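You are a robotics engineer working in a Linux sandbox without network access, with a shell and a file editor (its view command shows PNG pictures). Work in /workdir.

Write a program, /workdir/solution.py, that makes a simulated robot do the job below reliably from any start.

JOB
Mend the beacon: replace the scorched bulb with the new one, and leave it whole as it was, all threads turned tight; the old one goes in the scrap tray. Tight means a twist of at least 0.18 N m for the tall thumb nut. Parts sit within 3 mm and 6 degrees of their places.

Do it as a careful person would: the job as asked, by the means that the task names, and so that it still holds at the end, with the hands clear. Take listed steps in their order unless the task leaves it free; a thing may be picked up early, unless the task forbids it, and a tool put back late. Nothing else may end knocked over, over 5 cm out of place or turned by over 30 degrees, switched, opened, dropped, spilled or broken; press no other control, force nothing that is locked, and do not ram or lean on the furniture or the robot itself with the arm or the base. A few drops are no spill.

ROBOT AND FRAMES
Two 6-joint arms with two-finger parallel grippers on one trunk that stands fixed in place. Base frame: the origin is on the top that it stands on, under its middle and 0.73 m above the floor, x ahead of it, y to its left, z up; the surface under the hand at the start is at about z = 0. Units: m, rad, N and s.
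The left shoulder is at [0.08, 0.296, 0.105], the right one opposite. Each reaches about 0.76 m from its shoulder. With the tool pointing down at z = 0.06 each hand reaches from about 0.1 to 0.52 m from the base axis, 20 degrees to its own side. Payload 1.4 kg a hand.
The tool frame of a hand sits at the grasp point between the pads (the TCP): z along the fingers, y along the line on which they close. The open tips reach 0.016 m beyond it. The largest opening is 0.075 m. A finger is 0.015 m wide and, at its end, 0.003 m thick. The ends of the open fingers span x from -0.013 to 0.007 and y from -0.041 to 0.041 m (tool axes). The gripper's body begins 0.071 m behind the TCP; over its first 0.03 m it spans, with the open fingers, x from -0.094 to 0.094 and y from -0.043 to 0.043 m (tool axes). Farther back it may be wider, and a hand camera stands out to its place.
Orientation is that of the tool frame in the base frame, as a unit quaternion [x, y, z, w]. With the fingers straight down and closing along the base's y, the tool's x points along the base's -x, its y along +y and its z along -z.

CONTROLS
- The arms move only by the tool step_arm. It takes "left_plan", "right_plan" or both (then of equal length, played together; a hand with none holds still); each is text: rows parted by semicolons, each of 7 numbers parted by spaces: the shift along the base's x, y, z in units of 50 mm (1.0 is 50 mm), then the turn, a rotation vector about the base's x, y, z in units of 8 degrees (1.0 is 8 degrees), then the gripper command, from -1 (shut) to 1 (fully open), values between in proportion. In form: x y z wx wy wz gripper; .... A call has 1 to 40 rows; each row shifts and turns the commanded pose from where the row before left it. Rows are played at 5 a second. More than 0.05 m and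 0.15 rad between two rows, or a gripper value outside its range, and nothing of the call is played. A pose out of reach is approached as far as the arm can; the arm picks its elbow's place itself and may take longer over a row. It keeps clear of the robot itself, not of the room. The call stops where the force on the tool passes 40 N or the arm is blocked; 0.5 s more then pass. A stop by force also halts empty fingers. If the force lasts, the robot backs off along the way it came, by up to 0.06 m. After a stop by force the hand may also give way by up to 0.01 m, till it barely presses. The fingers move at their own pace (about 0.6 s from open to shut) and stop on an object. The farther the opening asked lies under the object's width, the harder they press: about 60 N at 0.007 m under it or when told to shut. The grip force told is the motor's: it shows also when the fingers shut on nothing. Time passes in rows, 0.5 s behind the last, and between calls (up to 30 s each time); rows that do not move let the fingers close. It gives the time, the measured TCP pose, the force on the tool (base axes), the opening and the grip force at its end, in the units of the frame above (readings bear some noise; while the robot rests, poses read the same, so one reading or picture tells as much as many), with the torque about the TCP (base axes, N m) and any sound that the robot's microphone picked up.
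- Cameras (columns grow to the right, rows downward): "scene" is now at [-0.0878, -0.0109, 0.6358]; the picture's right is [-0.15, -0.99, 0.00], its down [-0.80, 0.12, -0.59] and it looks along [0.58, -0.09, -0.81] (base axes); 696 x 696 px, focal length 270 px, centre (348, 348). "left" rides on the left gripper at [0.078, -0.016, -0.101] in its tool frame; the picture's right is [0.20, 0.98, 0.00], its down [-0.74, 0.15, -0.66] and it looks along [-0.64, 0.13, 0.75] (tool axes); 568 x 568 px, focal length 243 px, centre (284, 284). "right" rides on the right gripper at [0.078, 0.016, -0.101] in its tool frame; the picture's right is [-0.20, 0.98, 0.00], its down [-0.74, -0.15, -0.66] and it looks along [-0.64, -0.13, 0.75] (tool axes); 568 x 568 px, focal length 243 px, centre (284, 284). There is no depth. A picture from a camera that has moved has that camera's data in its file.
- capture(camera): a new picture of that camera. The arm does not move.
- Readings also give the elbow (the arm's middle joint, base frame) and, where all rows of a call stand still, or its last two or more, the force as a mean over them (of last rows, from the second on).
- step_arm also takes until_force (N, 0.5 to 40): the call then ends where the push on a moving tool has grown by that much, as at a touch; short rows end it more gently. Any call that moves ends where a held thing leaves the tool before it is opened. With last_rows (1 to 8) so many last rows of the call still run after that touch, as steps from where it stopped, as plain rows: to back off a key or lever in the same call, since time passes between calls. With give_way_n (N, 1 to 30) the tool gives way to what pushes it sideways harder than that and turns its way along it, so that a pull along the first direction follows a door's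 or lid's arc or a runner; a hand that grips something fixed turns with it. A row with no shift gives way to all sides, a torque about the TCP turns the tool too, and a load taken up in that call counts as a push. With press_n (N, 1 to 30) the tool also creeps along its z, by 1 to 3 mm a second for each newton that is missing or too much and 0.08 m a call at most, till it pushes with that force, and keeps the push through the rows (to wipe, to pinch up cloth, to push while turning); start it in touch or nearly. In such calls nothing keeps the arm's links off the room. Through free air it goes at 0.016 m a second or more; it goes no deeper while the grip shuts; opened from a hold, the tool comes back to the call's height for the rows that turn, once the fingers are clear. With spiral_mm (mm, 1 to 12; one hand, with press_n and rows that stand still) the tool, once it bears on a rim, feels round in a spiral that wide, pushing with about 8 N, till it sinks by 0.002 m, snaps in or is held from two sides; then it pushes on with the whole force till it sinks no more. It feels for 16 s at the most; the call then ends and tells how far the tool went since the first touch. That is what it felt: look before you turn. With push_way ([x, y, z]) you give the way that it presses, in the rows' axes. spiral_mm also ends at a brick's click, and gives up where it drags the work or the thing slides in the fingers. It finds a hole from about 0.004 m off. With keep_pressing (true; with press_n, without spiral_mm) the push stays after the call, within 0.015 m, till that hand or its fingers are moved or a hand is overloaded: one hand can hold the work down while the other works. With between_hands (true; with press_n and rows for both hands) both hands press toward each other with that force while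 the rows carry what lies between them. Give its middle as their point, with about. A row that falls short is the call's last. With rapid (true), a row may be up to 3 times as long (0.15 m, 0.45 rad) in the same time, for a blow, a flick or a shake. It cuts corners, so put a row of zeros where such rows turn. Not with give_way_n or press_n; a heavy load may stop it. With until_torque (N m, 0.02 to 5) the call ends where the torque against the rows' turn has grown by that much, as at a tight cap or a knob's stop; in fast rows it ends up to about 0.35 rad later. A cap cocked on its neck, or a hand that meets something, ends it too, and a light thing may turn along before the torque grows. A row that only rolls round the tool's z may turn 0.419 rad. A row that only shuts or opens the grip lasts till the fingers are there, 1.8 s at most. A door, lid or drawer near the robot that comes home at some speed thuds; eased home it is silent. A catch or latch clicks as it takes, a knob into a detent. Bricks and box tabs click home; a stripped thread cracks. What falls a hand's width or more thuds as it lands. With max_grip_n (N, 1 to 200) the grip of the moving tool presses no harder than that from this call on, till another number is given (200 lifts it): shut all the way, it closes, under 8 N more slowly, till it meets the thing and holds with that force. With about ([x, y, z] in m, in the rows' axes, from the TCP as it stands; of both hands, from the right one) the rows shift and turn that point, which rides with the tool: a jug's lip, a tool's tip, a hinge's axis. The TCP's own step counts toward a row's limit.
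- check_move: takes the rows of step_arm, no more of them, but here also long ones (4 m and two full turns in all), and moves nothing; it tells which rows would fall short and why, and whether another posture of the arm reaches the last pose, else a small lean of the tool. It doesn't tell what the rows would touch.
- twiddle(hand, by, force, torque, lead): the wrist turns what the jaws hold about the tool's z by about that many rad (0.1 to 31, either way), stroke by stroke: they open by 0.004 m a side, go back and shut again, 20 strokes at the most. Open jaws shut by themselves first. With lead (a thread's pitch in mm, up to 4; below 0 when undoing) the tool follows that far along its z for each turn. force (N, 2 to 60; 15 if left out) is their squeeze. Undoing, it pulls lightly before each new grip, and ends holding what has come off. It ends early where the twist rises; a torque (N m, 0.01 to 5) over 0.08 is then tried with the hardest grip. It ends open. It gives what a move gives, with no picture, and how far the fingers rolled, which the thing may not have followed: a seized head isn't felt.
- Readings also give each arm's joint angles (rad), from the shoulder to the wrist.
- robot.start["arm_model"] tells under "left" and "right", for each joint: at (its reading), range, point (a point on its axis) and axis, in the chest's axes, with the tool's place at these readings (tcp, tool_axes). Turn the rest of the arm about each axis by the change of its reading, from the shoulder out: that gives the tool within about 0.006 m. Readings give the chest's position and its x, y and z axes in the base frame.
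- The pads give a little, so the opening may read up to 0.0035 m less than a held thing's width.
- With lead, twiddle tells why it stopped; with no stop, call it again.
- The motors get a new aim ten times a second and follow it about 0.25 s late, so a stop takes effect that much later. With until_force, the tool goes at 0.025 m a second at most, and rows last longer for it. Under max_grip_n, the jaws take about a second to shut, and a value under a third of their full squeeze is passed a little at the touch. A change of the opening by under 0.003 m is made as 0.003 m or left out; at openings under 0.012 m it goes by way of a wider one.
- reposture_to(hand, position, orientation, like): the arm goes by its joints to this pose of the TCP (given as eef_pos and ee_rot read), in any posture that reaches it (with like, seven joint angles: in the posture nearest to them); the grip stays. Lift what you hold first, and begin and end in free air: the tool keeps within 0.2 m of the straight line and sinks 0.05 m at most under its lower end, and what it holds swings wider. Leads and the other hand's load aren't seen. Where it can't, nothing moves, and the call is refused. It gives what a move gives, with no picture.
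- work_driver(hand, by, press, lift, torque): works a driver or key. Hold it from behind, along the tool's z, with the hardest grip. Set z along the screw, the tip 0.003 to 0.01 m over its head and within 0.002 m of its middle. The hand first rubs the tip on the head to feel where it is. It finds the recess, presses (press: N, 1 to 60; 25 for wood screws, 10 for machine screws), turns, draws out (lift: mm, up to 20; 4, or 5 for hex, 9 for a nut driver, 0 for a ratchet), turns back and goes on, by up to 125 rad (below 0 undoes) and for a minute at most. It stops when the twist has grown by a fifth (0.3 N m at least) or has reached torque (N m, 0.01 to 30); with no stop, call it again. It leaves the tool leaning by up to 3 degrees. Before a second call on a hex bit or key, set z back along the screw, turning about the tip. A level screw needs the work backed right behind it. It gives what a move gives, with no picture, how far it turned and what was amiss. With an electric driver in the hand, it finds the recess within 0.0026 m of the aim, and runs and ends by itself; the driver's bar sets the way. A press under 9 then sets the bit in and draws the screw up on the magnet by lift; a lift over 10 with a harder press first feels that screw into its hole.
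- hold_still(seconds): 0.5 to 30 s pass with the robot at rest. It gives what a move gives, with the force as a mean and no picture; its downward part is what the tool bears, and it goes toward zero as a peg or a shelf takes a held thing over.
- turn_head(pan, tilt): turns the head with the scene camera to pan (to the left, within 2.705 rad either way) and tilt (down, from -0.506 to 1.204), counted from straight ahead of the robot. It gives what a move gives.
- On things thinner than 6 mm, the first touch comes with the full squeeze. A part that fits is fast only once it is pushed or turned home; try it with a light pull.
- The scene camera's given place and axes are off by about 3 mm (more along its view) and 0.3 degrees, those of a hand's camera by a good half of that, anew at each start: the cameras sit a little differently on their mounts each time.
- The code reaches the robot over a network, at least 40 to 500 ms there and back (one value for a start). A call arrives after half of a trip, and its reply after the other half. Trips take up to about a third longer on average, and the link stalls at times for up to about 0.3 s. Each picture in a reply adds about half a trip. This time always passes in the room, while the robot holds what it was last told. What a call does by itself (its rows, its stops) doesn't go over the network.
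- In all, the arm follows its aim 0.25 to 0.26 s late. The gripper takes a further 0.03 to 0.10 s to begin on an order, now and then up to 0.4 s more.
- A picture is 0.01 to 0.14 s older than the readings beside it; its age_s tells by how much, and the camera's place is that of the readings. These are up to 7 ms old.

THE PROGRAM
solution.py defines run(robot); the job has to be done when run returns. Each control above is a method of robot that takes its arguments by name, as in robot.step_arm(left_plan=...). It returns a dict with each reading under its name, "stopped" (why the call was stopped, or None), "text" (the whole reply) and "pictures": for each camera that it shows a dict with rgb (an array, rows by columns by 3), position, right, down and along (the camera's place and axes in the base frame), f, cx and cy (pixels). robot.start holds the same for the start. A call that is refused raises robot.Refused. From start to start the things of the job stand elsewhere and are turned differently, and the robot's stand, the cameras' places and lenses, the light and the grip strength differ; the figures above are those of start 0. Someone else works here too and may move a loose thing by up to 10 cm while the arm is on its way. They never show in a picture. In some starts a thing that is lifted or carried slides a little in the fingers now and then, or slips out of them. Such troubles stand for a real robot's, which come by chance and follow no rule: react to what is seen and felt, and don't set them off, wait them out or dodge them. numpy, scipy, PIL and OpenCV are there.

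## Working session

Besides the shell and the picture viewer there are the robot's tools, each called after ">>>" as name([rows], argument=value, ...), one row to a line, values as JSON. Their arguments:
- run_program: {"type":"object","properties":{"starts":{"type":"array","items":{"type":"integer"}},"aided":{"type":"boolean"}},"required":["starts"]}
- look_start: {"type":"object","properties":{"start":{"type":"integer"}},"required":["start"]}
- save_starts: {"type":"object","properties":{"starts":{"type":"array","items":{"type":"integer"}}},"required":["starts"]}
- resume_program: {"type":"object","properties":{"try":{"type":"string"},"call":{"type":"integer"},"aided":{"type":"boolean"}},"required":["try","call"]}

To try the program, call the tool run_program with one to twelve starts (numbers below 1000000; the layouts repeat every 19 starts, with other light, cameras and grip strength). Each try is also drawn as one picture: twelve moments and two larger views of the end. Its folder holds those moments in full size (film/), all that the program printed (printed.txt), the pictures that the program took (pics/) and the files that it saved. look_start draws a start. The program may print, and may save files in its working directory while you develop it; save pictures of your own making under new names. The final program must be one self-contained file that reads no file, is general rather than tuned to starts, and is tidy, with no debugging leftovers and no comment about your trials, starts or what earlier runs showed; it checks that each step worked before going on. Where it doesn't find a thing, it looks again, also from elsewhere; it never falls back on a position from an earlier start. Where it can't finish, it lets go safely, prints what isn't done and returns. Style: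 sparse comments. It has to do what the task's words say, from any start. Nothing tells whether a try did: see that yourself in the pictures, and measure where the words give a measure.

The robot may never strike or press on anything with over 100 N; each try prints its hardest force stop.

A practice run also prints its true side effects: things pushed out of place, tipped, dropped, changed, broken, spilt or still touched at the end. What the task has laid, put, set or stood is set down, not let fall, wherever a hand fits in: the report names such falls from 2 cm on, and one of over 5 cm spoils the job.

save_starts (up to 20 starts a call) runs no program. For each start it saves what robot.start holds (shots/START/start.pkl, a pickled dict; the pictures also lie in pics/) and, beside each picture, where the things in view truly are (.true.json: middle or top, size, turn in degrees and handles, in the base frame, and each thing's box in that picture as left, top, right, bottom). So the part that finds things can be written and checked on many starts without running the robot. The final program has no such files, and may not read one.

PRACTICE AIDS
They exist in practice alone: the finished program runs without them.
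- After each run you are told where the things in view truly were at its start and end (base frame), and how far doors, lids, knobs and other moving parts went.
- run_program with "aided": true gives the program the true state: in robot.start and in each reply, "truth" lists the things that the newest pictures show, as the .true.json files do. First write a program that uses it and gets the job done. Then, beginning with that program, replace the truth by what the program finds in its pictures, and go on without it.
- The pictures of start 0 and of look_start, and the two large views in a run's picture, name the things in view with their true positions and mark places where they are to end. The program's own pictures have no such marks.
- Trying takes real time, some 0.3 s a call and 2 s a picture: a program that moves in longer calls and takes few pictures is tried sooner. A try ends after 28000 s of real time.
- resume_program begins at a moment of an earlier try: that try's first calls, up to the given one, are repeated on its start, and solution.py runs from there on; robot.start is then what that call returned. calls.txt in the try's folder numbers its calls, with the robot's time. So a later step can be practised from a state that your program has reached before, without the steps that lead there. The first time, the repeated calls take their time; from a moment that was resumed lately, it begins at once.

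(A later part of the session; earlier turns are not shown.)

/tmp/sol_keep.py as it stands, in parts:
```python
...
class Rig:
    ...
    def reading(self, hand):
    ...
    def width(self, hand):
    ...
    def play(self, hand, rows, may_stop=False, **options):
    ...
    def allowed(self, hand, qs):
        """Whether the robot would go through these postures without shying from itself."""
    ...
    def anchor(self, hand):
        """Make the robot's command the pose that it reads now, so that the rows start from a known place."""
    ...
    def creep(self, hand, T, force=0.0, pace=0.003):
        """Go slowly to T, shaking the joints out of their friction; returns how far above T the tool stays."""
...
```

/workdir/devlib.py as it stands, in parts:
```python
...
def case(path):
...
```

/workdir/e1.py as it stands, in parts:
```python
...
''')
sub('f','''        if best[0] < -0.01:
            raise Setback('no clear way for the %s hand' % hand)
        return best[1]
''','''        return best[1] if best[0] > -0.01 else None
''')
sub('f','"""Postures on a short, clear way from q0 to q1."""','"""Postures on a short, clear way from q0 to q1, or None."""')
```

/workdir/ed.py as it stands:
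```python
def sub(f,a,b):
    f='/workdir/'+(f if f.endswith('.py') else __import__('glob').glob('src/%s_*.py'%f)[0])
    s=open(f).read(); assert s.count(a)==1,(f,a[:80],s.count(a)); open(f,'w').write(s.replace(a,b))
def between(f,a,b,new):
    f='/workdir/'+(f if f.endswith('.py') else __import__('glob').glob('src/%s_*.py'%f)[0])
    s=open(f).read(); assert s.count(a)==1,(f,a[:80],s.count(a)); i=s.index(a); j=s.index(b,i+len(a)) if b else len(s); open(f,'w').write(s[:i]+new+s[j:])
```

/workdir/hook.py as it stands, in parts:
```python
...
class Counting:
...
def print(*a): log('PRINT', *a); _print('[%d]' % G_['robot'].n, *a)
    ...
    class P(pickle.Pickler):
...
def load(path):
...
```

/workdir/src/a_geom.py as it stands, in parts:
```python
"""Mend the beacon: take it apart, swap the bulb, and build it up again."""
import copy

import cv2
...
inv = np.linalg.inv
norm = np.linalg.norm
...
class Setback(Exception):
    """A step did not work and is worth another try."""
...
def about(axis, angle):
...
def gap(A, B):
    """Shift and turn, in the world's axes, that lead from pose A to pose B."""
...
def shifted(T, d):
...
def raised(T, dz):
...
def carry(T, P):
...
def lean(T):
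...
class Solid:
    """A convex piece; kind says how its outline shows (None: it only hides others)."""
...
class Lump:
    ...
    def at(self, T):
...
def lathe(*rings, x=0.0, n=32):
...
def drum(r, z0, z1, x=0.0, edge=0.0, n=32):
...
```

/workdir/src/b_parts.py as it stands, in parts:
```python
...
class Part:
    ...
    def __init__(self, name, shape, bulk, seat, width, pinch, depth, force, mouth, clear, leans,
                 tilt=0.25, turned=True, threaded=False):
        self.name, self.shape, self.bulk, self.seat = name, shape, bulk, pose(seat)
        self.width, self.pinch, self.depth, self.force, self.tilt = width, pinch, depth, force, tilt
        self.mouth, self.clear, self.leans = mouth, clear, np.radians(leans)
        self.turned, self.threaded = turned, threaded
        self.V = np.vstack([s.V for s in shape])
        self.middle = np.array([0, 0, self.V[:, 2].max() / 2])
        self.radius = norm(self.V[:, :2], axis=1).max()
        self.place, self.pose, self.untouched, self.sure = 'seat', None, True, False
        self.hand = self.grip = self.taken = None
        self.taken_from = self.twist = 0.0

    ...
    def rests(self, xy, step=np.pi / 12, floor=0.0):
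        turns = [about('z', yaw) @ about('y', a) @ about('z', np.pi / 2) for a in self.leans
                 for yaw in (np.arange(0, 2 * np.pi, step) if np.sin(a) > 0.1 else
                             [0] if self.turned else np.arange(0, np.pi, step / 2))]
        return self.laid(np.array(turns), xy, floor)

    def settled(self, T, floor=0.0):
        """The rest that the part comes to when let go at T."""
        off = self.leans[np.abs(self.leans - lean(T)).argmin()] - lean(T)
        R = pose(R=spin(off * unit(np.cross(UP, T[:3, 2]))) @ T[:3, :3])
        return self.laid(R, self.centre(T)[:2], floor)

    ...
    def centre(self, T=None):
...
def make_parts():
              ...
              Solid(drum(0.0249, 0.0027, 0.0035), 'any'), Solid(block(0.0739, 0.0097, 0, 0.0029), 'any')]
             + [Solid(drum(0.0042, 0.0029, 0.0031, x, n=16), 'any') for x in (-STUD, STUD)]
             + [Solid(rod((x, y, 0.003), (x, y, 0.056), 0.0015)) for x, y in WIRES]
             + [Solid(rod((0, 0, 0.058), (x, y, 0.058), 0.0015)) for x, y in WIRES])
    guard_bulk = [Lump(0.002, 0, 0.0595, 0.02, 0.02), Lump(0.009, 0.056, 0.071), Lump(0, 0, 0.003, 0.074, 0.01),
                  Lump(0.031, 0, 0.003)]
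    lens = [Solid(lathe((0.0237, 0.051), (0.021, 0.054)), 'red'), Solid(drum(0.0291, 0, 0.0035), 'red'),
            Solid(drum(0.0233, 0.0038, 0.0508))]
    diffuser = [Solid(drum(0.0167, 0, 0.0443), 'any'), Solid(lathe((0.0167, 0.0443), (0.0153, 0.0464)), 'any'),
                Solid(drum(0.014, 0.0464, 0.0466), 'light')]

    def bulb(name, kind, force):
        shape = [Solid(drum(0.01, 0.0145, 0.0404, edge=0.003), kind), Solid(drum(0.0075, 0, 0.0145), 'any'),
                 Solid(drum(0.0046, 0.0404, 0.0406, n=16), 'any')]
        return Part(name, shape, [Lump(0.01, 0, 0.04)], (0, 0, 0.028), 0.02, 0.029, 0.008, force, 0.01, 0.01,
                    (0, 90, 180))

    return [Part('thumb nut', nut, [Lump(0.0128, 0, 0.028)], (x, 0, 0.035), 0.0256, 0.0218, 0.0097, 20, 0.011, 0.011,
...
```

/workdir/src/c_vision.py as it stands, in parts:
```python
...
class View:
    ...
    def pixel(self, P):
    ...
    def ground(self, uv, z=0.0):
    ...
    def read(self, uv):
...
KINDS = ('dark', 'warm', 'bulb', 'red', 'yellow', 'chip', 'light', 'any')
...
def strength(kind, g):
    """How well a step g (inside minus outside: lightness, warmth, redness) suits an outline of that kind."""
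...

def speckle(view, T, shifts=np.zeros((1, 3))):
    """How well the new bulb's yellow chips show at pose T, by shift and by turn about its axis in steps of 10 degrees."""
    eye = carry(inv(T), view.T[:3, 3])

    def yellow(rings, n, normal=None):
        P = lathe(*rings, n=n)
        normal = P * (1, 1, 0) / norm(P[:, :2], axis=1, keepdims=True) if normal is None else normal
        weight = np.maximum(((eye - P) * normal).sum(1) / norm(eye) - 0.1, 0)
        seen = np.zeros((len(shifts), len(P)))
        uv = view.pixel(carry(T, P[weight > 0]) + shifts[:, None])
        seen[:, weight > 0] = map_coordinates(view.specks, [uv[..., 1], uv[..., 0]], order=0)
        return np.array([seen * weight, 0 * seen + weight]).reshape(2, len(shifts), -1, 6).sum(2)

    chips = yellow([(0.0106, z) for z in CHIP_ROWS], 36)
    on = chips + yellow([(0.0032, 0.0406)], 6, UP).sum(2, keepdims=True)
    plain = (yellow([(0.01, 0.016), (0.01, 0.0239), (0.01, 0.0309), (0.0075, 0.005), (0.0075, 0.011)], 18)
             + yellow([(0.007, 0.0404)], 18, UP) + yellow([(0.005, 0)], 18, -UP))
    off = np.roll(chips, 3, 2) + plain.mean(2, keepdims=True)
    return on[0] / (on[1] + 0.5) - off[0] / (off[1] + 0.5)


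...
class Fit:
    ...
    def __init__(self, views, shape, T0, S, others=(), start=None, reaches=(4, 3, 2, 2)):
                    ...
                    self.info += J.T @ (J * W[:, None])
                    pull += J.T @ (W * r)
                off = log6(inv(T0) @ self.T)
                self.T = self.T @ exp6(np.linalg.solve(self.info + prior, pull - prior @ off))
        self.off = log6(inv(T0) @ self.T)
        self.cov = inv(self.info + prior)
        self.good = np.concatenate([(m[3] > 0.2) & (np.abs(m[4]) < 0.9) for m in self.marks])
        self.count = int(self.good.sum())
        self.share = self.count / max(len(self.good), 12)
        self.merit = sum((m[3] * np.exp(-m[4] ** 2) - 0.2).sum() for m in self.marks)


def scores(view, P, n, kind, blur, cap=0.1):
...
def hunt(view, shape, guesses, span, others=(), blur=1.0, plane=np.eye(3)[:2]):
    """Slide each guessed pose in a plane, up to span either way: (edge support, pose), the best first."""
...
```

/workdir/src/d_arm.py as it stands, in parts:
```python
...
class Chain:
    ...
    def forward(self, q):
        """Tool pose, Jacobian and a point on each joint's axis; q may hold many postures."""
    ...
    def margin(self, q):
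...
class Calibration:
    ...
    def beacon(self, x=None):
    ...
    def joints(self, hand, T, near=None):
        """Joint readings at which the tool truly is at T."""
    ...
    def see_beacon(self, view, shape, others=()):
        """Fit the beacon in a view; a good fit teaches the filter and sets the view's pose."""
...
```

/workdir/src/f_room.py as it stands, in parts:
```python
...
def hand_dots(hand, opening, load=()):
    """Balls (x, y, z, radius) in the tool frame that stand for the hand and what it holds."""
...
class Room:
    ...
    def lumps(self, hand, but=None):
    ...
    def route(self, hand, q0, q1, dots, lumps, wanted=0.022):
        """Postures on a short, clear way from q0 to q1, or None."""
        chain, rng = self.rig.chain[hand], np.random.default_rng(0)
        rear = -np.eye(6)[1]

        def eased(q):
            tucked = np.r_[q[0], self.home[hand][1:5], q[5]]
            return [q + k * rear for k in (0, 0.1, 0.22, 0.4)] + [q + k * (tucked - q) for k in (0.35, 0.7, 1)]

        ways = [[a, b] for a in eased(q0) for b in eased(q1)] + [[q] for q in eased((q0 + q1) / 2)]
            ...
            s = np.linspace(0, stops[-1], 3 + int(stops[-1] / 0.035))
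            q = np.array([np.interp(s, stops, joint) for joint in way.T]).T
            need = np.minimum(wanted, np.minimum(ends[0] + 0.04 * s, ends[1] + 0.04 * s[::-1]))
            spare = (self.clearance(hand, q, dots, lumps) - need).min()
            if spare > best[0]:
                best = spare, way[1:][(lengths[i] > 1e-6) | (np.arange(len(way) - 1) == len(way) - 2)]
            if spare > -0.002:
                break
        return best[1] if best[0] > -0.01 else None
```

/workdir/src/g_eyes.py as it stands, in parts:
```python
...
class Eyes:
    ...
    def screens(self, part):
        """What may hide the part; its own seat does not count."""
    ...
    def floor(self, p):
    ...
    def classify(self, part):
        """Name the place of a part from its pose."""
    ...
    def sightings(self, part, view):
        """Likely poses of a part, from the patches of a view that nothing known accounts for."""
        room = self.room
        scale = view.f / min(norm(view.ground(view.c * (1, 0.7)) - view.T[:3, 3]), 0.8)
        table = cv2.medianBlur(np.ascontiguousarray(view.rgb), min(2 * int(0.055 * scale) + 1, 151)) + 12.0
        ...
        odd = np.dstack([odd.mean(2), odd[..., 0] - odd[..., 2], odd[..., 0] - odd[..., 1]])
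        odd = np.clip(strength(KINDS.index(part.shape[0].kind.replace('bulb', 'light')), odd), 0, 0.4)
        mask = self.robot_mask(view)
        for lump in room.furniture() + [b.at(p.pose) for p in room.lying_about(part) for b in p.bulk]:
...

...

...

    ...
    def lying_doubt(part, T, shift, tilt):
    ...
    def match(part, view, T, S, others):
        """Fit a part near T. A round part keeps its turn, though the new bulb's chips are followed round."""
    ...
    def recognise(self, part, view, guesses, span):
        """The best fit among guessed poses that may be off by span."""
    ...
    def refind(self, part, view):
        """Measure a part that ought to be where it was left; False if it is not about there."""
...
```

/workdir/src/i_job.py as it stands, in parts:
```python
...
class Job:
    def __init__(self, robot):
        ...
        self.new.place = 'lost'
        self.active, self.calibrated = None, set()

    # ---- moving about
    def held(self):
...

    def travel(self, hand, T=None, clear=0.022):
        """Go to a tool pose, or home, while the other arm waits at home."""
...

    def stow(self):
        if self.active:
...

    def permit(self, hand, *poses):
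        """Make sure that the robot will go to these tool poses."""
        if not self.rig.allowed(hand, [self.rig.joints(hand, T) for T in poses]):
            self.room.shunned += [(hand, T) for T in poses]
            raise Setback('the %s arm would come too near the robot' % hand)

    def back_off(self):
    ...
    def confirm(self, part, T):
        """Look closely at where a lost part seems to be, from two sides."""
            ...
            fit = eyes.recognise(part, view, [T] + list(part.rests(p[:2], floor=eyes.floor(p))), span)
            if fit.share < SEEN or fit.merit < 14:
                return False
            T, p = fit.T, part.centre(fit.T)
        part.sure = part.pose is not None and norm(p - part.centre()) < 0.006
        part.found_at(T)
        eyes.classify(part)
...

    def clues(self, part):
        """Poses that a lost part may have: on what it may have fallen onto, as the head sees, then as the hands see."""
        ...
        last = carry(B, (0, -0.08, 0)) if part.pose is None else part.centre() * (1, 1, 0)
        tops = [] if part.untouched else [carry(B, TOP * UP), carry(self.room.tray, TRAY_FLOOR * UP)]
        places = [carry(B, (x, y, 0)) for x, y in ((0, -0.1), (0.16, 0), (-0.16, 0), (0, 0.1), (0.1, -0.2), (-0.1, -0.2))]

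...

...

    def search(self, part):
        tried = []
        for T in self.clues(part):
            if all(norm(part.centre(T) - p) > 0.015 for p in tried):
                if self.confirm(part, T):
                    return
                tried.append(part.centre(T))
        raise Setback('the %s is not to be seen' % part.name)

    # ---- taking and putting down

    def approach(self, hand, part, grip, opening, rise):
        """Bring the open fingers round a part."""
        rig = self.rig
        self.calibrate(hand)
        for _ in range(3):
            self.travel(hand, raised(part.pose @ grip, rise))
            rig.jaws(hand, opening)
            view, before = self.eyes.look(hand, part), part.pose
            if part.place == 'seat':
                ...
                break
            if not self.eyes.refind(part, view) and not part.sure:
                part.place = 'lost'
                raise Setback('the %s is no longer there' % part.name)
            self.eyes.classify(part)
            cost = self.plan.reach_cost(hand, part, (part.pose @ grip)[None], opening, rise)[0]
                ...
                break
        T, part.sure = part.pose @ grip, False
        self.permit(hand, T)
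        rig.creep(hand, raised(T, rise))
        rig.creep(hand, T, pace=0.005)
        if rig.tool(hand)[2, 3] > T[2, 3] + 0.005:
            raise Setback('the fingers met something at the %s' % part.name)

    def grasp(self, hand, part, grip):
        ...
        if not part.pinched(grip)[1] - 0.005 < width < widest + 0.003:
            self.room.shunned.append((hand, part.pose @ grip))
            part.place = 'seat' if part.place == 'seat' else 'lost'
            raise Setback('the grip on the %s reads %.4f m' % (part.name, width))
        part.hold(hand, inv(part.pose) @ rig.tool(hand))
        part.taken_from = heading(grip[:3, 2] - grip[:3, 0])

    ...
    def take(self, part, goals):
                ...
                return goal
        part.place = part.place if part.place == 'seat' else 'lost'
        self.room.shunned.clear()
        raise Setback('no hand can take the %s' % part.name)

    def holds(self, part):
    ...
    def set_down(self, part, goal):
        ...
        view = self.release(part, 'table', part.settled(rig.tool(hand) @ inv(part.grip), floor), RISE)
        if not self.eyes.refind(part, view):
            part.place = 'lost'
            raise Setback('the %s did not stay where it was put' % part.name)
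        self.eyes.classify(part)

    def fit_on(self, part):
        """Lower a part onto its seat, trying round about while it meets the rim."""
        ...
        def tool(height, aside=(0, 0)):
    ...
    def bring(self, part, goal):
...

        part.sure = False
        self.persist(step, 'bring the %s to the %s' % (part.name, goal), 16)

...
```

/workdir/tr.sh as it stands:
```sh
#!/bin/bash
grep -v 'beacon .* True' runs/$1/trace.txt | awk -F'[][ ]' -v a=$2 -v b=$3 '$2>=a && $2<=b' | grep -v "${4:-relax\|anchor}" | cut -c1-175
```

```bash
cd /workdir; cp -r src src_026; python - <<'E'
from ed import *
sub('c','''        self.share = self.count / max(len(self.good), 12)
''','''        self.share = self.count / max(len(self.good), 12)
        n = np.vstack([m[1] for m in self.marks] + [np.zeros((1, 2))])
        self.all_round = self.share - norm((n - n.mean(0))[:-1][self.good].sum(0)) / max(len(self.good), 12)
''')
E
cat > t_rec.py <<'E'
from devlib import *
import multiprocessing as mp
I=int(sys.argv[1]); N=int(sys.argv[2])
if len(sys.argv)>3: exec(open(sys.argv[3]).read())
def one(e):
    f,i,c,tilt=e; job,a=case(f); v=a[0]; job.cal.see_beacon(*a); p=job.room.parts[i]; E=job.eyes
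    rng=np.random.default_rng(int(c[0]*1e5)); out=[]
    def rec(q,span): return E.recognise(p,v,list(p.rests(q[:2],floor=E.floor(q))),span)
    fit=rec(c+np.r_[rng.normal(size=2)*0.004,0],0.016); d=norm(p.centre(fit.T)-c)
    out.append(('P',int(round(tilt/90)),d<0.008 and abs(np.degrees(lean(fit.T))-tilt)<30,fit.share,fit.merit,fit.all_round,f))
    k=0
    for _ in range(40):
        q=v.ground((rng.uniform(110,460),rng.uniform(80,260)),0.02)
        if rng.uniform()<0.6: q=carry([job.cal.beacon(),job.room.tray][rng.integers(2)],rng.uniform(-1,1,3)*(0.07,0.04,0)+(0,0,0.02))
        uv=v.pixel(q); z=carry(inv(v.T),q)[2]
        if norm((q-c)[:2])>0.08 and 0.1<z<0.26 and 90<uv[0]<480 and 60<uv[1]<290 and not v.blind[int(uv[1]),int(uv[0])]:
            fit=rec(q,0.022); out.append(('N',int(round(lean(fit.T)/1.57)),0,fit.share,fit.merit,fit.all_round,f)); k+=1
            if k>1: break
    return out
if __name__=='__main__':
    idx=[e for e in pickle.load(open('idx.pkl','rb')) if e[1]==I]
    rng=np.random.default_rng(0); idx=sum([[g[j] for j in rng.permutation(len(g))[:N]] for g in ([e for e in idx if abs(e[3]-t)<45] for t in (0,90,180))],[])
    with mp.Pool(2) as P: r=sum(P.map(one,idx,4),[])
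    pickle.dump(r,open('rec.pkl','wb'))
    for t in (0,1,2):
        A=np.array([e[2:6] for e in r if e[0]=='P' and e[1]==t],float).reshape(-1,4)
        if len(A):
            ok=A[:,0]>0; print('P',t,len(A),'right',ok.sum(),*([' | '+n+' '+str(np.percentile(A[ok,j],[0,5,20,50])) for j,n in ((1,'share'),(2,'merit'),(3,'round'))] if ok.any() else []))
        A=np.array([e[2:6] for e in r if e[0]=='N' and e[1]==t],float).reshape(-1,4)
        if len(A): print('N',t,len(A),*[' | '+n+' '+str(np.percentile(A[:,j],[50,80,95,100])) for j,n in ((1,'share'),(2,'merit'),(3,'round'))])
E
time OMP_NUM_THREADS=1 python t_rec.py 4 120
```

```text
P 0 120 right 112  | share [0.28 0.42 0.5  0.57]  | merit [-2.76  2.6  14.04 34.05]  | round [0.2  0.31 0.4  0.5 ]
N 0 1  | share [0.2 0.2 0.2 0.2]  | merit [-5.48 -5.48 -5.48 -5.48]  | round [0.04 0.04 0.04 0.04]
P 1 119 right 117  | share [0.31 0.35 0.42 0.69]  | merit [-1.75  0.25  3.43 28.72]  | round [0.11 0.19 0.23 0.51]
N 1 404  | share [0.29 0.4  0.52 0.81]  | merit [ 6.2  15.26 24.5  46.22]  | round [0.12 0.24 0.35 0.71]
P 2 4 right 4  | share [0.5  0.51 0.51 0.53]  | merit [16.01 16.18 16.7  29.11]  | round [0.32 0.33 0.38 0.46]
N 2 75  | share [0.12 0.24 0.4  0.44]  | merit [-8.99  0.76 11.03 15.73]  | round [0.01 0.13 0.26 0.34]
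real	8m35.577s
user	16m45.814s
sys	0m4.123s
```

```bash
cd /workdir; cat > t_c1.py <<'E'
# cache of start poses for part I: positives near the truth, negatives elsewhere, by lean
from devlib import *
import multiprocessing as mp
I=int(sys.argv[1]); N=int(sys.argv[2])
def one(e):
    f,i,c,tilt=e; job,a=case(f); v=a[0]; job.cal.see_beacon(*a); p=job.room.parts[i]; E=job.eyes
    rng=np.random.default_rng(int(c[0]*1e5)); out=[]; O=E.screens(p)
    def rec(q,span):
        H=hunt(v,p.shape,list(p.rests(q[:2],np.pi/8,floor=E.floor(q))),span,O)
        return [T for l in p.leans for T in [T for s,T in H if abs(lean(T)-l)<0.01][:2]]
    out.append(('P',rec(c+np.r_[rng.normal(size=2)*0.003,0],0.012)))
    for _ in range(40):
        q=v.ground((rng.uniform(110,460),rng.uniform(80,260)),0.02)
        if rng.uniform()<0.6: q=carry([job.cal.beacon(),job.room.tray][rng.integers(2)],rng.uniform(-1,1,3)*(0.07,0.04,0)+(0,0,0.02))
        uv=v.pixel(q); z=carry(inv(v.T),q)[2]
        if norm((q-c)[:2])>0.08 and 0.1<z<0.26 and 90<uv[0]<480 and 60<uv[1]<290 and not v.blind[int(uv[1]),int(uv[0])]:
            out.append(('N',rec(q,0.022))); break
    return e,v.T,out
if __name__=='__main__':
    idx=[e for e in pickle.load(open('idx.pkl','rb')) if e[1]==I]
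    rng=np.random.default_rng(0); idx=sum([[g[j] for j in rng.permutation(len(g))[:n]] for n,g in zip((N,N//2,N//4),([e for e in idx if abs(e[3]-t)<45] for t in (0,90,180)))],[])
    with mp.Pool(2) as P: pickle.dump(P.map(one,idx,4),open('c1_%d.pkl'%I,'wb'))
E
cat > t_c2.py <<'E'
from devlib import *
import multiprocessing as mp
I=int(sys.argv[1])
if len(sys.argv)>2: exec(sys.argv[2])
def one(x):
    (f,i,c,tilt),VT,out=x; job,a=case(f); v=a[0]; v.T=VT; p=job.room.parts[i]; E=job.eyes; O=E.screens(p); r=[]
    for tag,Ts in out:
        F=[E.match(p,v,T,E.lying_doubt(p,T,0.002,0.03),O) for T in Ts]
        best=max(F,key=lambda f:f.merit)
        for t in (0,1,2):
            G=[g for g in F if round(lean(g.T)/1.57)==t]
            if not G or (tag=='P' and round(tilt/90)!=t): continue
            g=max(G,key=lambda f:f.merit)
            r.append((tag,t,norm(p.centre(g.T)-c)<0.009,g.share,g.merit,g.all_round,g is best,f,g.T,VT))
    return r
if __name__=='__main__':
    with mp.Pool(2) as P: r=sum(P.map(one,pickle.load(open('c1_%d.pkl'%I,'rb')),4),[])
    pickle.dump(r,open('rec.pkl','wb'))
    for t in (0,1,2):
        A=np.array([e[2:7] for e in r if e[0]=='P' and e[1]==t],float).reshape(-1,5)
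        if len(A):
            ok=A[:,0]>0; print('P',t,len(A),'right',ok.sum(),'best',int(A[:,4].sum()),*([' | '+n+' '+str(np.percentile(A[ok,j],[0,5,20,50])) for j,n in ((1,'share'),(2,'merit'),(3,'round'))] if ok.any() else []))
        A=np.array([e[2:7] for e in r if e[0]=='N' and e[1]==t],float).reshape(-1,5)
        if len(A): print('N',t,len(A),*[' | '+n+' '+str(np.percentile(A[:,j],[50,80,95,100])) for j,n in ((1,'share'),(2,'merit'),(3,'round'))])
E
export OMP_NUM_THREADS=1; time python t_c1.py 4 120; time python t_c2.py 4
```

```text
P 0 120 right 120 best 114  | share [0.21 0.35 0.49 0.57]  | merit [-4.49  1.54 13.35 32.2 ]  | round [0.1  0.27 0.39 0.5 ]
N 0 184  | share [0.12 0.21 0.3  0.5 ]  | merit [-14.96  -3.89   5.43  17.1 ]  | round [0.03 0.15 0.24 0.41]
P 1 60 right 60 best 59  | share [0.33 0.36 0.44 0.7 ]  | merit [-1.46  0.3   4.62 28.74]  | round [0.12 0.21 0.24 0.51]
N 1 184  | share [0.26 0.39 0.52 0.81]  | merit [ 2.71 12.89 23.59 33.24]  | round [0.09 0.24 0.3  0.64]
P 2 4 right 4 best 4  | share [0.5  0.5  0.52 0.54]  | merit [14.12 14.62 16.12 29.21]  | round [0.32 0.34 0.38 0.46]
N 2 184  | share [0.16 0.27 0.36 0.85]  | merit [-4.98  2.94 10.49 22.77]  | round [0.06 0.16 0.29 0.82]
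real	2m56.776s
user	5m36.482s
sys	0m2.370s

real	0m27.485s
user	0m51.464s
sys	0m1.242s
```

```bash
cd /workdir; export OMP_NUM_THREADS=1; cat > v1.py <<'E'
def nearest_edges(view, uv, n, kind, reach):
    s = np.arange(-reach - 1.5, reach + 1.51, 0.5)
    F = np.mean([view.read((uv + a * n[:, ::-1] * (1, -1))[:, None] + s[None, :, None] * n[:, None]) for a in ALONG],0)
    g = F[:, :-4] - F[:, 4:]
    g[..., 0] /= F[..., 0].mean(1, keepdims=True) + 25
    g = g * (GAIN, COL, COL)
    s, score = s[2:-2], strength(kind[:, None], g)
    peak = (score[:, 1:-1] >= score[:, :-2]) & (score[:, 1:-1] >= score[:, 2:])
    k = np.argmax(np.clip(score[:, 1:-1], 0, None) * np.exp(-0.75 * (s[1:-1] / reach) ** 2) * peak, 1) + 1
    i = np.arange(len(k))
    a, b, c = score[i, k - 1], score[i, k], score[i, k + 1]
    d = s[k] + 0.5 * np.clip(0.5 * (a - c) / np.minimum(a - 2 * b + c, -1e-9), -1, 1)
    return d, np.clip((b - 0.03) / 0.1, 0, 1) * peak[i, k - 1]
E
for o in "ALONG=(-2,0,2);GAIN=2;COL=0.7" "ALONG=(-2,0,2);GAIN=3;COL=0.7" "ALONG=(0,);GAIN=2;COL=0.5" "ALONG=(-3,-1,1,3);GAIN=4;COL=0.5"; do echo $o; python t_c2.py 4 "$o;exec(open('v1.py').read())"; done
```

```text
ALONG=(-2,0,2);GAIN=2;COL=0.7
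P 0 120 right 120 best 114  | share [0.21 0.35 0.49 0.57]  | merit [-4.49  1.54 13.35 32.2 ]  | round [0.1  0.27 0.39 0.5 ]
N 0 184  | share [0.12 0.21 0.3  0.5 ]  | merit [-14.96  -3.89   5.43  17.1 ]  | round [0.03 0.15 0.24 0.41]
P 1 60 right 60 best 59  | share [0.33 0.36 0.44 0.7 ]  | merit [-1.46  0.3   4.62 28.74]  | round [0.12 0.21 0.24 0.51]
N 1 184  | share [0.26 0.39 0.52 0.81]  | merit [ 2.71 12.89 23.59 33.24]  | round [0.09 0.24 0.3  0.64]
P 2 4 right 4 best 4  | share [0.5  0.5  0.52 0.54]  | merit [14.12 14.62 16.12 29.21]  | round [0.32 0.34 0.38 0.46]
N 2 184  | share [0.16 0.27 0.36 0.85]  | merit [-4.98  2.94 10.49 22.77]  | round [0.06 0.16 0.29 0.82]
ALONG=(-2,0,2);GAIN=3;COL=0.7
P 0 120 right 120 best 114  | share [0.21 0.35 0.49 0.57]  | merit [-4.49  1.54 13.35 32.2 ]  | round [0.1  0.27 0.39 0.5 ]
N 0 184  | share [0.12 0.21 0.3  0.5 ]  | merit [-14.96  -3.89   5.43  17.1 ]  | round [0.03 0.15 0.24 0.41]
P 1 60 right 60 best 59  | share [0.33 0.36 0.44 0.7 ]  | merit [-1.46  0.3   4.62 28.74]  | round [0.12 0.21 0.24 0.51]
N 1 184  | share [0.26 0.39 0.52 0.81]  | merit [ 2.71 12.89 23.59 33.24]  | round [0.09 0.24 0.3  0.64]
P 2 4 right 4 best 4  | share [0.5  0.5  0.52 0.54]  | merit [14.12 14.62 16.12 29.21]  | round [0.32 0.34 0.38 0.46]
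N 2 184  | share [0.16 0.27 0.36 0.85]  | merit [-4.98  2.94 10.49 22.77]  | round [0.06 0.16 0.29 0.82]
ALONG=(0,);GAIN=2;COL=0.5
P 0 120 right 120 best 114  | share [0.21 0.35 0.49 0.57]  | merit [-4.49  1.54 13.35 32.2 ]  | round [0.1  0.27 0.39 0.5 ]
N 0 184  | share [0.12 0.21 0.3  0.5 ]  | merit [-14.96  -3.89   5.43  17.1 ]  | round [0.03 0.15 0.24 0.41]
P 1 60 right 60 best 59  | share [0.33 0.36 0.44 0.7 ]  | merit [-1.46  0.3   4.62 28.74]  | round [0.12 0.21 0.24 0.51]
N 1 184  | share [0.26 0.39 0.52 0.81]  | merit [ 2.71 12.89 23.59 33.24]  | round [0.09 0.24 0.3  0.64]
P 2 4 right 4 best 4  | share [0.5  0.5  0.52 0.54]  | merit [14.12 14.62 16.12 29.21]  | round [0.32 0.34 0.38 0.46]
N 2 184  | share [0.16 0.27 0.36 0.85]  | merit [-4.98  2.94 10.49 22.77]  | round [0.06 0.16 0.29 0.82]
ALONG=(-3,-1,1,3);GAIN=4;COL=0.5
P 0 120 right 120 best 114  | share [0.21 0.35 0.49 0.57]  | merit [-4.49  1.54 13.35 32.2 ]  | round [0.1  0.27 0.39 0.5 ]
N 0 184  | share [0.12 0.21 0.3  0.5 ]  | merit [-14.96  -3.89   5.43  17.1 ]  | round [0.03 0.15 0.24 0.41]
P 1 60 right 60 best 59  | share [0.33 0.36 0.44 0.7 ]  | merit [-1.46  0.3   4.62 28.74]  | round [0.12 0.21 0.24 0.51]
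N 1 184  | share [0.26 0.39 0.52 0.81]  | merit [ 2.71 12.89 23.59 33.24]  | round [0.09 0.24 0.3  0.64]
P 2 4 right 4 best 4  | share [0.5  0.5  0.52 0.54]  | merit [14.12 14.62 16.12 29.21]  | round [0.32 0.34 0.38 0.46]
N 2 184  | share [0.16 0.27 0.36 0.85]  | merit [-4.98  2.94 10.49 22.77]  | round [0.06 0.16 0.29 0.82]
```

```bash
cd /workdir; export OMP_NUM_THREADS=1; sed -i 's/if len(sys.argv)>2: exec(sys.argv\[2\])/if len(sys.argv)>2: exec(sys.argv[2],sys.modules["devlib"].__dict__)/' t_c2.py
for o in "ALONG=(-2,0,2);GAIN=2;COL=0.7" "ALONG=(-2,0,2);GAIN=3;COL=0.7" "ALONG=(0,);GAIN=2;COL=0.5"; do echo $o; python t_c2.py 4 "$o;exec(open('v1.py').read())"; done
```

```text
ALONG=(-2,0,2);GAIN=2;COL=0.7
P 0 120 right 120 best 119  | share [0.27 0.51 0.61 0.65]  | merit [ 1.95 25.3  43.63 58.92]  | round [0.14 0.41 0.53 0.6 ]
N 0 184  | share [0.16 0.26 0.35 0.58]  | merit [-10.67   0.96   9.57  24.38]  | round [0.08 0.2  0.27 0.38]
P 1 60 right 60 best 58  | share [0.48 0.52 0.64 0.79]  | merit [ 9.22 20.84 25.73 40.94]  | round [0.21 0.31 0.54 0.62]
N 1 184  | share [0.31 0.43 0.56 0.83]  | merit [ 7.05 16.06 27.75 34.63]  | round [0.18 0.29 0.38 0.68]
P 2 4 right 4 best 3  | share [0.54 0.56 0.6  0.67]  | merit [32.27 33.81 38.44 53.86]  | round [0.46 0.46 0.48 0.57]
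N 2 184  | share [0.22 0.34 0.44 0.88]  | merit [-1.43  7.48 14.3  24.95]  | round [0.11 0.25 0.36 0.83]
ALONG=(-2,0,2);GAIN=3;COL=0.7
P 0 120 right 120 best 119  | share [0.31 0.54 0.62 0.66]  | merit [ 4.02 34.05 54.08 64.62]  | round [0.19 0.41 0.56 0.62]
N 0 184  | share [0.2  0.3  0.41 0.54]  | merit [-4.77  4.55 13.06 37.27]  | round [0.14 0.25 0.34 0.41]
P 1 60 right 60 best 57  | share [0.47 0.51 0.66 0.81]  | merit [14.55 21.89 32.39 44.09]  | round [0.22 0.26 0.53 0.66]
N 1 184  | share [0.36 0.46 0.58 0.91]  | merit [ 9.71 18.89 31.93 36.85]  | round [0.23 0.35 0.43 0.85]
P 2 4 right 4 best 3  | share [0.56 0.57 0.61 0.7 ]  | merit [34.74 37.54 45.94 63.43]  | round [0.5  0.5  0.51 0.61]
N 2 184  | share [0.27 0.38 0.48 0.88]  | merit [ 1.27 10.11 19.43 29.97]  | round [0.17 0.28 0.42 0.83]
ALONG=(0,);GAIN=2;COL=0.5
P 0 120 right 120 best 119  | share [0.26 0.51 0.6  0.65]  | merit [ 2.99 24.65 43.47 58.55]  | round [0.12 0.39 0.54 0.6 ]
N 0 184  | share [0.17 0.26 0.37 0.46]  | merit [-9.98  0.61 10.06 32.92]  | round [0.09 0.2  0.27 0.41]
P 1 60 right 60 best 56  | share [0.44 0.49 0.63 0.79]  | merit [ 9.94 18.79 24.7  39.54]  | round [0.21 0.31 0.51 0.64]
N 1 184  | share [0.32 0.43 0.55 0.86]  | merit [ 7.02 16.41 29.24 34.56]  | round [0.17 0.29 0.39 0.74]
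P 2 4 right 4 best 3  | share [0.55 0.56 0.59 0.65]  | merit [31.69 33.32 38.19 53.07]  | round [0.48 0.48 0.49 0.53]
N 2 184  | share [0.23 0.34 0.42 0.85]  | merit [-2.06  6.81 15.2  26.96]  | round [0.13 0.24 0.36 0.82]
```

```bash
cd /workdir; cat > e3.py <<'E'
from ed import *
between('c',"KINDS = ","def speckle",'''KINDS = ('dark', 'warm', 'bulb', 'red', 'yellow', 'chip', 'pale', 'faint', 'any')
SEEN = 0.4


def strength(kind, g):
    """How well a step g (inside minus outside: lightness, warmth, redness) suits an outline of that kind."""
    light, warm, red = g[..., 0], g[..., 1], g[..., 2]
    either = norm(g, axis=-1)
    return np.choose(kind, [-light, 0.7 * np.abs(light) + 2.5 * warm, either, 0.3 * red - light, 0.5 * warm, warm,
                            2.2 * light, norm(g * (2.2, 0.5, 0.5), axis=-1), either])


''')
sub('b','''    diffuser = [Solid(drum(0.0167, 0, 0.0443), 'any'), Solid(lathe((0.0167, 0.0443), (0.0153, 0.0464)), 'any'),
                Solid(drum(0.014, 0.0464, 0.0466), 'light')]''','''    diffuser = [Solid(drum(0.0167, 0, 0.0443), 'faint'), Solid(lathe((0.0167, 0.0443), (0.0153, 0.0464)), 'faint'),
                Solid(drum(0.014, 0.0464, 0.0466), 'pale')]''')
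sub('g','''        odd = np.clip(strength(KINDS.index(part.shape[0].kind.replace('bulb', 'light')), odd), 0, 0.4)
''','''        kind = part.shape[0].kind
        odd = np.clip(odd[..., 0] if kind == 'bulb' else strength(KINDS.index(kind), odd), 0, 0.4)
''')
# left alone / strikes
sub('b',"self.place, self.pose, self.untouched, self.sure = 'seat', None, True, False","self.place, self.pose, self.untouched, self.left_alone = 'seat', None, True, False")
sub('b','''        turns = [about('z', yaw) @ about('y', a) @ about('z', np.pi / 2) for a in self.leans
''','''        """Poses in which it may rest at xy; left alone, it is still the same way up."""
        leans = [self.nearest_lean(self.pose)] if self.left_alone else self.leans
        turns = [about('z', yaw) @ about('y', a) @ about('z', np.pi / 2) for a in leans
''')
sub('b','''    def settled(self, T, floor=0.0):
        """The rest that the part comes to when let go at T."""
        off = self.leans[np.abs(self.leans - lean(T)).argmin()] - lean(T)
''','''    def nearest_lean(self, T):
        return self.leans[np.abs(self.leans - lean(T)).argmin()]

    def settled(self, T, floor=0.0):
        """The rest that the part comes to when let go at T."""
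        off = self.nearest_lean(T) - lean(T)
''')
sub('i','''        part.sure = part.pose is not None and norm(p - part.centre()) < 0.006
''','')
sub('i','''        part.sure = False
''','''        self.misses = []
''')
sub('i','''        self.active, self.calibrated = None, set()
''','''        self.active, self.calibrated, self.misses = None, set(), []
''')
sub('i','if fit.share < SEEN or fit.merit < 14:','if fit.all_round < 0.32 or fit.merit < 14:')
sub('i','tops = [] if part.untouched else','tops = [] if part.untouched or part.left_alone else')
between('i','    def search(self','    # ---- taking and putting','''    def search(self, part):
        """Find a lost part, passing over places where taking it has failed twice."""
        tried = [p for p in self.misses if sum(norm(p - q) < 0.015 for q in self.misses) > 1]
        for T in self.clues(part):
            if all(norm(part.centre(T) - p) > 0.015 for p in tried):
                if self.confirm(part, T):
                    return
                tried.append(part.centre(T))
        part.left_alone, self.misses = False, []
        raise Setback('the %s is not to be seen' % part.name)

    def miss(self, part, why):
        """The setback for a part that was not where or how it seemed to be."""
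        if part.place != 'seat':
            part.place = 'lost'
            self.misses.append(part.centre())
        return Setback(why)

''')
sub('i','''            if not self.eyes.refind(part, view) and not part.sure:
                part.place = 'lost'
                raise Setback('the %s is no longer there' % part.name)
''','''            if not self.eyes.refind(part, view):
                raise self.miss(part, 'the %s is no longer there' % part.name)
''')
sub('i','''        T, part.sure = part.pose @ grip, False
        self.permit(hand, T)
        rig.creep(hand, raised(T, rise))
        rig.creep(hand, T, pace=0.005)
        if rig.tool(hand)[2, 3] > T[2, 3] + 0.005:
            raise Setback('the fingers met something at the %s' % part.name)
''','''        T, part.left_alone = part.pose @ grip, False
        self.permit(hand, T)
        with self.venture(hand, T):
            rig.creep(hand, raised(T, rise))
            if rig.creep(hand, T, pace=0.005) > 0.005:
                raise Setback('the fingers met something at the %s' % part.name)
''')
sub('i','''            self.room.shunned.append((hand, part.pose @ grip))
            part.place = 'seat' if part.place == 'seat' else 'lost'
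            raise Setback('the grip on the %s reads %.4f m' % (part.name, width))
''','''            self.room.shunned.append((hand, part.pose @ grip))
            raise self.miss(part, 'the grip on the %s reads %.4f m' % (part.name, width))
''')
sub('i','''        part.place = part.place if part.place == 'seat' else 'lost'
        self.room.shunned.clear()
        raise Setback('no hand can take the %s' % part.name)
''','''        self.room.shunned.clear()
        raise self.miss(part, 'no hand can take the %s' % part.name)
''')
sub('i','''            raise Setback('the %s did not stay where it was put' % part.name)
        self.eyes.classify(part)
''','''            raise Setback('the %s did not stay where it was put' % part.name)
        self.eyes.classify(part)
        part.left_alone = True
''')
between('i','    def travel(self','    def stow(self','''    @contextlib.contextmanager
    def venture(self, hand, *poses):
        """Tool poses at which something goes wrong are shunned from then on."""
        try:
            yield
        except Setback:
            self.room.shunned += [(hand, T) for T in poses]
            raise

    def drive(self, hand, goal, clear):
        """Move an arm to joint readings by a clear way."""
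        rig, part = self.rig, self.held()
        if rig.chain[hand].margin(goal) < 0:
            raise Setback('the %s hand cannot reach that far' % hand)
        dots = hand_dots(hand, rig.width(hand), [b.at(inv(part.grip)) for b in part.bulk] if part else ())
        for _ in range(2):
            rows = rig.rows(hand, self.room.route(hand, rig.q(hand), goal, dots, self.room.lumps(hand), clear))
            rig.play(hand, rows + rows[-1:])
            miss = gap(rig.reading(hand), rig.chain[hand].forward(goal)[0])
            if norm(miss[:3]) < 0.009 and norm(miss[3:]) < 0.04:
                return
            rig.anchor(hand)
        if norm(miss[:3]) > 0.02 or norm(miss[3:]) > 0.09:
            raise Setback('the %s hand fell short' % hand)

    def travel(self, hand, T=None, clear=0.022):
        """Go to a tool pose, or home, while the other arm waits at home."""
        rig = self.rig
        if self.active not in (None, hand):
            self.travel(self.active)
        self.active, rig.lead[hand] = hand, np.zeros(6)
        if T is None or norm(gap(rig.tool(hand), T) * (1, 1, 1, 0.1, 0.1, 0.1)) > 0.06:
            rig.nudge[hand] = np.zeros(6)
        if T is None:
            self.drive(hand, self.room.home[hand], clear)
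            self.active = None
        else:
            with self.venture(hand, T):
                self.drive(hand, self.cal.joints(hand, shifted(T, -rig.nudge[hand])), clear)

''')
sub('i','''        if not self.rig.allowed(hand, [self.rig.joints(hand, T) for T in poses]):
            self.room.shunned += [(hand, T) for T in poses]
            raise Setback('the %s arm would come too near the robot' % hand)
''','''        with self.venture(hand, *poses):
            if not self.rig.allowed(hand, [self.rig.joints(hand, T) for T in poses]):
                raise Setback('the %s arm would come too near the robot' % hand)
''')
sub('f','''        return best[1] if best[0] > -0.01 else None
''','''        if best[0] < -0.01:
            raise Setback('no clear way for the %s hand' % hand)
        return best[1]
''')
sub('f','"""Postures on a short, clear way from q0 to q1, or None."""','"""Postures on a short, clear way from q0 to q1."""')
sub('a','import copy\n','import contextlib\nimport copy\n')
E
python e3.py; sed -i "s/'sure'/'left_alone'/" hook.py devlib.py; export OMP_NUM_THREADS=1; python t_c2.py 4; (for i in 0 2 3 6; do python t_c1.py $i 40; echo part $i; python t_c2.py $i; done > rec.txt 2>&1 &) ; ./tr.sh 026_start83 236 297 'relax\|anchor\|jaws\|travel' | cut -c1-165
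```

```text
P 0 120 right 120 best 119  | share [0.32 0.52 0.61 0.65]  | merit [ 3.81 26.45 46.43 59.99]  | round [0.2  0.4  0.55 0.6 ]
N 0 184  | share [0.17 0.28 0.39 0.45]  | merit [-8.95  1.46 11.33 36.24]  | round [0.11 0.21 0.3  0.4 ]
P 1 60 right 60 best 56  | share [0.45 0.49 0.63 0.8 ]  | merit [10.56 20.13 26.8  40.28]  | round [0.21 0.31 0.51 0.65]
N 1 184  | share [0.32 0.44 0.55 0.86]  | merit [ 7.5  16.81 29.96 34.83]  | round [0.19 0.32 0.43 0.74]
P 2 4 right 4 best 3  | share [0.58 0.59 0.61 0.65]  | merit [33.78 35.51 40.7  55.16]  | round [0.38 0.4  0.45 0.53]
N 2 184  | share [0.24 0.35 0.44 0.85]  | merit [-0.89  7.08 16.04 27.59]  | round [0.15 0.25 0.38 0.82]
[236 763]    seated new bulb (88 0.72 49) (49 0.35 17)  off [-0.1 -0.1  0.4 -0.   0.   3. ] [ 0.  -0.1  0.4 -0.   0.  -0. ] err [1.  1.2 0.3] tilt 0/0
[236 763] == 9 fit the diffuser
[240 774]    refind diffuser (111 0.68 43) (113 0.70 43)  off [-0.  -0.2 -0.1 -0.   0.  -0. ] True err [ 0.3  0.8 -0.6] tilt 0/0
[242 781]    creep () [-0.8 -0.   0.8 -0.  -0.  -0.1] [0.6, -1.4, -1.9]
[243 785]    creep () [-0.5  0.1  0.  -0.  -0.1  0.1] [1.1, 1.8, 0.3]
[247 793]    in_hand diffuser (89 0.59 44) (86 0.59 38)  off [-0.1  0.2  1.5  0.2  0.  -0. ] False err [0.2 1.3 0.5] tilt 0/1
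[249 800]    settle [ 0.2 -0.6  0.5 -0.2  0.1 -0. ]
[250 803]    creep () [-0.2 -0.7  1.  -0.3 -0.   0.1] [-1.7, -4.1, -0.7]
[252 811]    settle [-0.2  1.1 -1.  -0.1 -0.2 -0.1]
[253 811]    in_hand diffuser (78 0.52 45) (88 0.57 42)  off [ 0.4  0.5  0.6 -0.2  0.2  0. ] False err [1.2 1.5 0.1] tilt 0/1
[255 821]    settle [-0.4  0.1  1.6  0.3 -0.2 -0.2]
[256 821]    in_hand diffuser (81 0.54 45) (83 0.54 38)  off [ 0.2  0.3  0.7 -0.2  0.3  0. ] False err [1.2 1.4 0.1] tilt 0/1
[258 831]    settle [-0.1 -0.4 -0.7 -0.   0.   0. ]
[259 831]    in_hand diffuser (88 0.59 48) (100 0.66 61)  off [ 0.3  0.4  0.8 -0.2  0.2  0. ] False err [ 0.9  1.3 -0.3] tilt 0/0
[260 837]    creep (2.5, 0.002) [-0.6 -0.8 -0.2 -0.5 -0.  -0.1] [0.6, 0.7, 4.1]
[264 842]    seated diffuser (64 0.39 22) (81 0.47 34) WIDE off [-0.4  1.2  0.4 -0.1  0.2  0. ] [-0.4  0.9  3.3  9.4  0.2  0. ] err [ 1.9  2.2 -0.7] tilt 0/0
[264 842] PRINT bring the diffuser to the seat: the diffuser does not sit right
[271 854]    refind diffuser (66 0.39 17) (72 0.47 26) WIDE off [ 0.1 -0.4 -0.2  0.1  0.3 -0. ] True err [ 1.1  1.  -0.9] tilt 0/0
[273 861]    creep () [ 1.  -0.5 -1.4 -0.1 -0.   0. ] [0.5, 0.7, 0.4]
[274 865]    creep () [-0.4 -0.9 -0.4 -0.2  0.1  0. ] [-2.0, -2.5, -1.4]
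[276 872]    creep () [-0.5 -0.8  0.6  0.  -0.  -0.1] [-0.4, 0.1, 0.5]
[278 874]    in_hand diffuser (79 0.50 24) (88 0.54 32)  off [-0.1  0.5 -0.1  0.3  0.1  0. ] False err [ 0.7  1.4 -0.5] tilt 0/0
[281 884]    settle [-0.4  0.4  0.1 -0.  -0.1 -0.1]
[282 888]    creep () [-0.1  0.7 -0.9  0.1 -0.1 -0.2] [1.0, 1.5, 0.7]
[284 896]    settle [-0.8  0.4  0.9  0.1 -0.2 -0.2]
[285 896]    in_hand diffuser (111 0.71 66) (99 0.61 54)  off [-0.2  0.5  0.8  0.1  0.3 -0. ] False err [ 0.5  1.6 -0.1] tilt 0/0
[287 906]    settle [ 0.3  1.5  1.9  0.2 -0.   0.2]
[288 906]    in_hand diffuser (109 0.69 64) (105 0.64 54)  off [-0.1  0.5  0.7  0.1  0.2 -0. ] False err [ 0.6  1.1 -0.1] tilt 0/0
[289 912]    settle [ 0.1  0.1 -0.2  0.  -0.  -0.1]
[290 912]    in_hand diffuser (108 0.68 67) (100 0.60 56)  off [-0.1  0.5  0.7  0.1  0.3 -0. ] False err [0.2 1.2 0.2] tilt 0/0
[291 917]    creep (2.5, 0.002) [-1.5 -1.1  0.3 -0.3  0.2  0.1] [2.0, 4.2, 4.6]
[295 922]    seated diffuser (46 0.28 -1) (60 0.36 13) WIDE off [-0.8 -0.1 -0.6  0.2  0.2 -0. ] None err [ 1.8  2.2 -0.7] tilt 0/0
[297 928]    seated diffuser (88 0.73 51) (52 0.43 15)  off [ 0.6 -0.6 -0.6  0.4  0.2 -0. ] [ 0.6 -0.6 -0.6  0.4  0.2  0. ] err [ 1.8  2.2 -0.7] tilt 0/0
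[297 928] == 10 fit the lens
```

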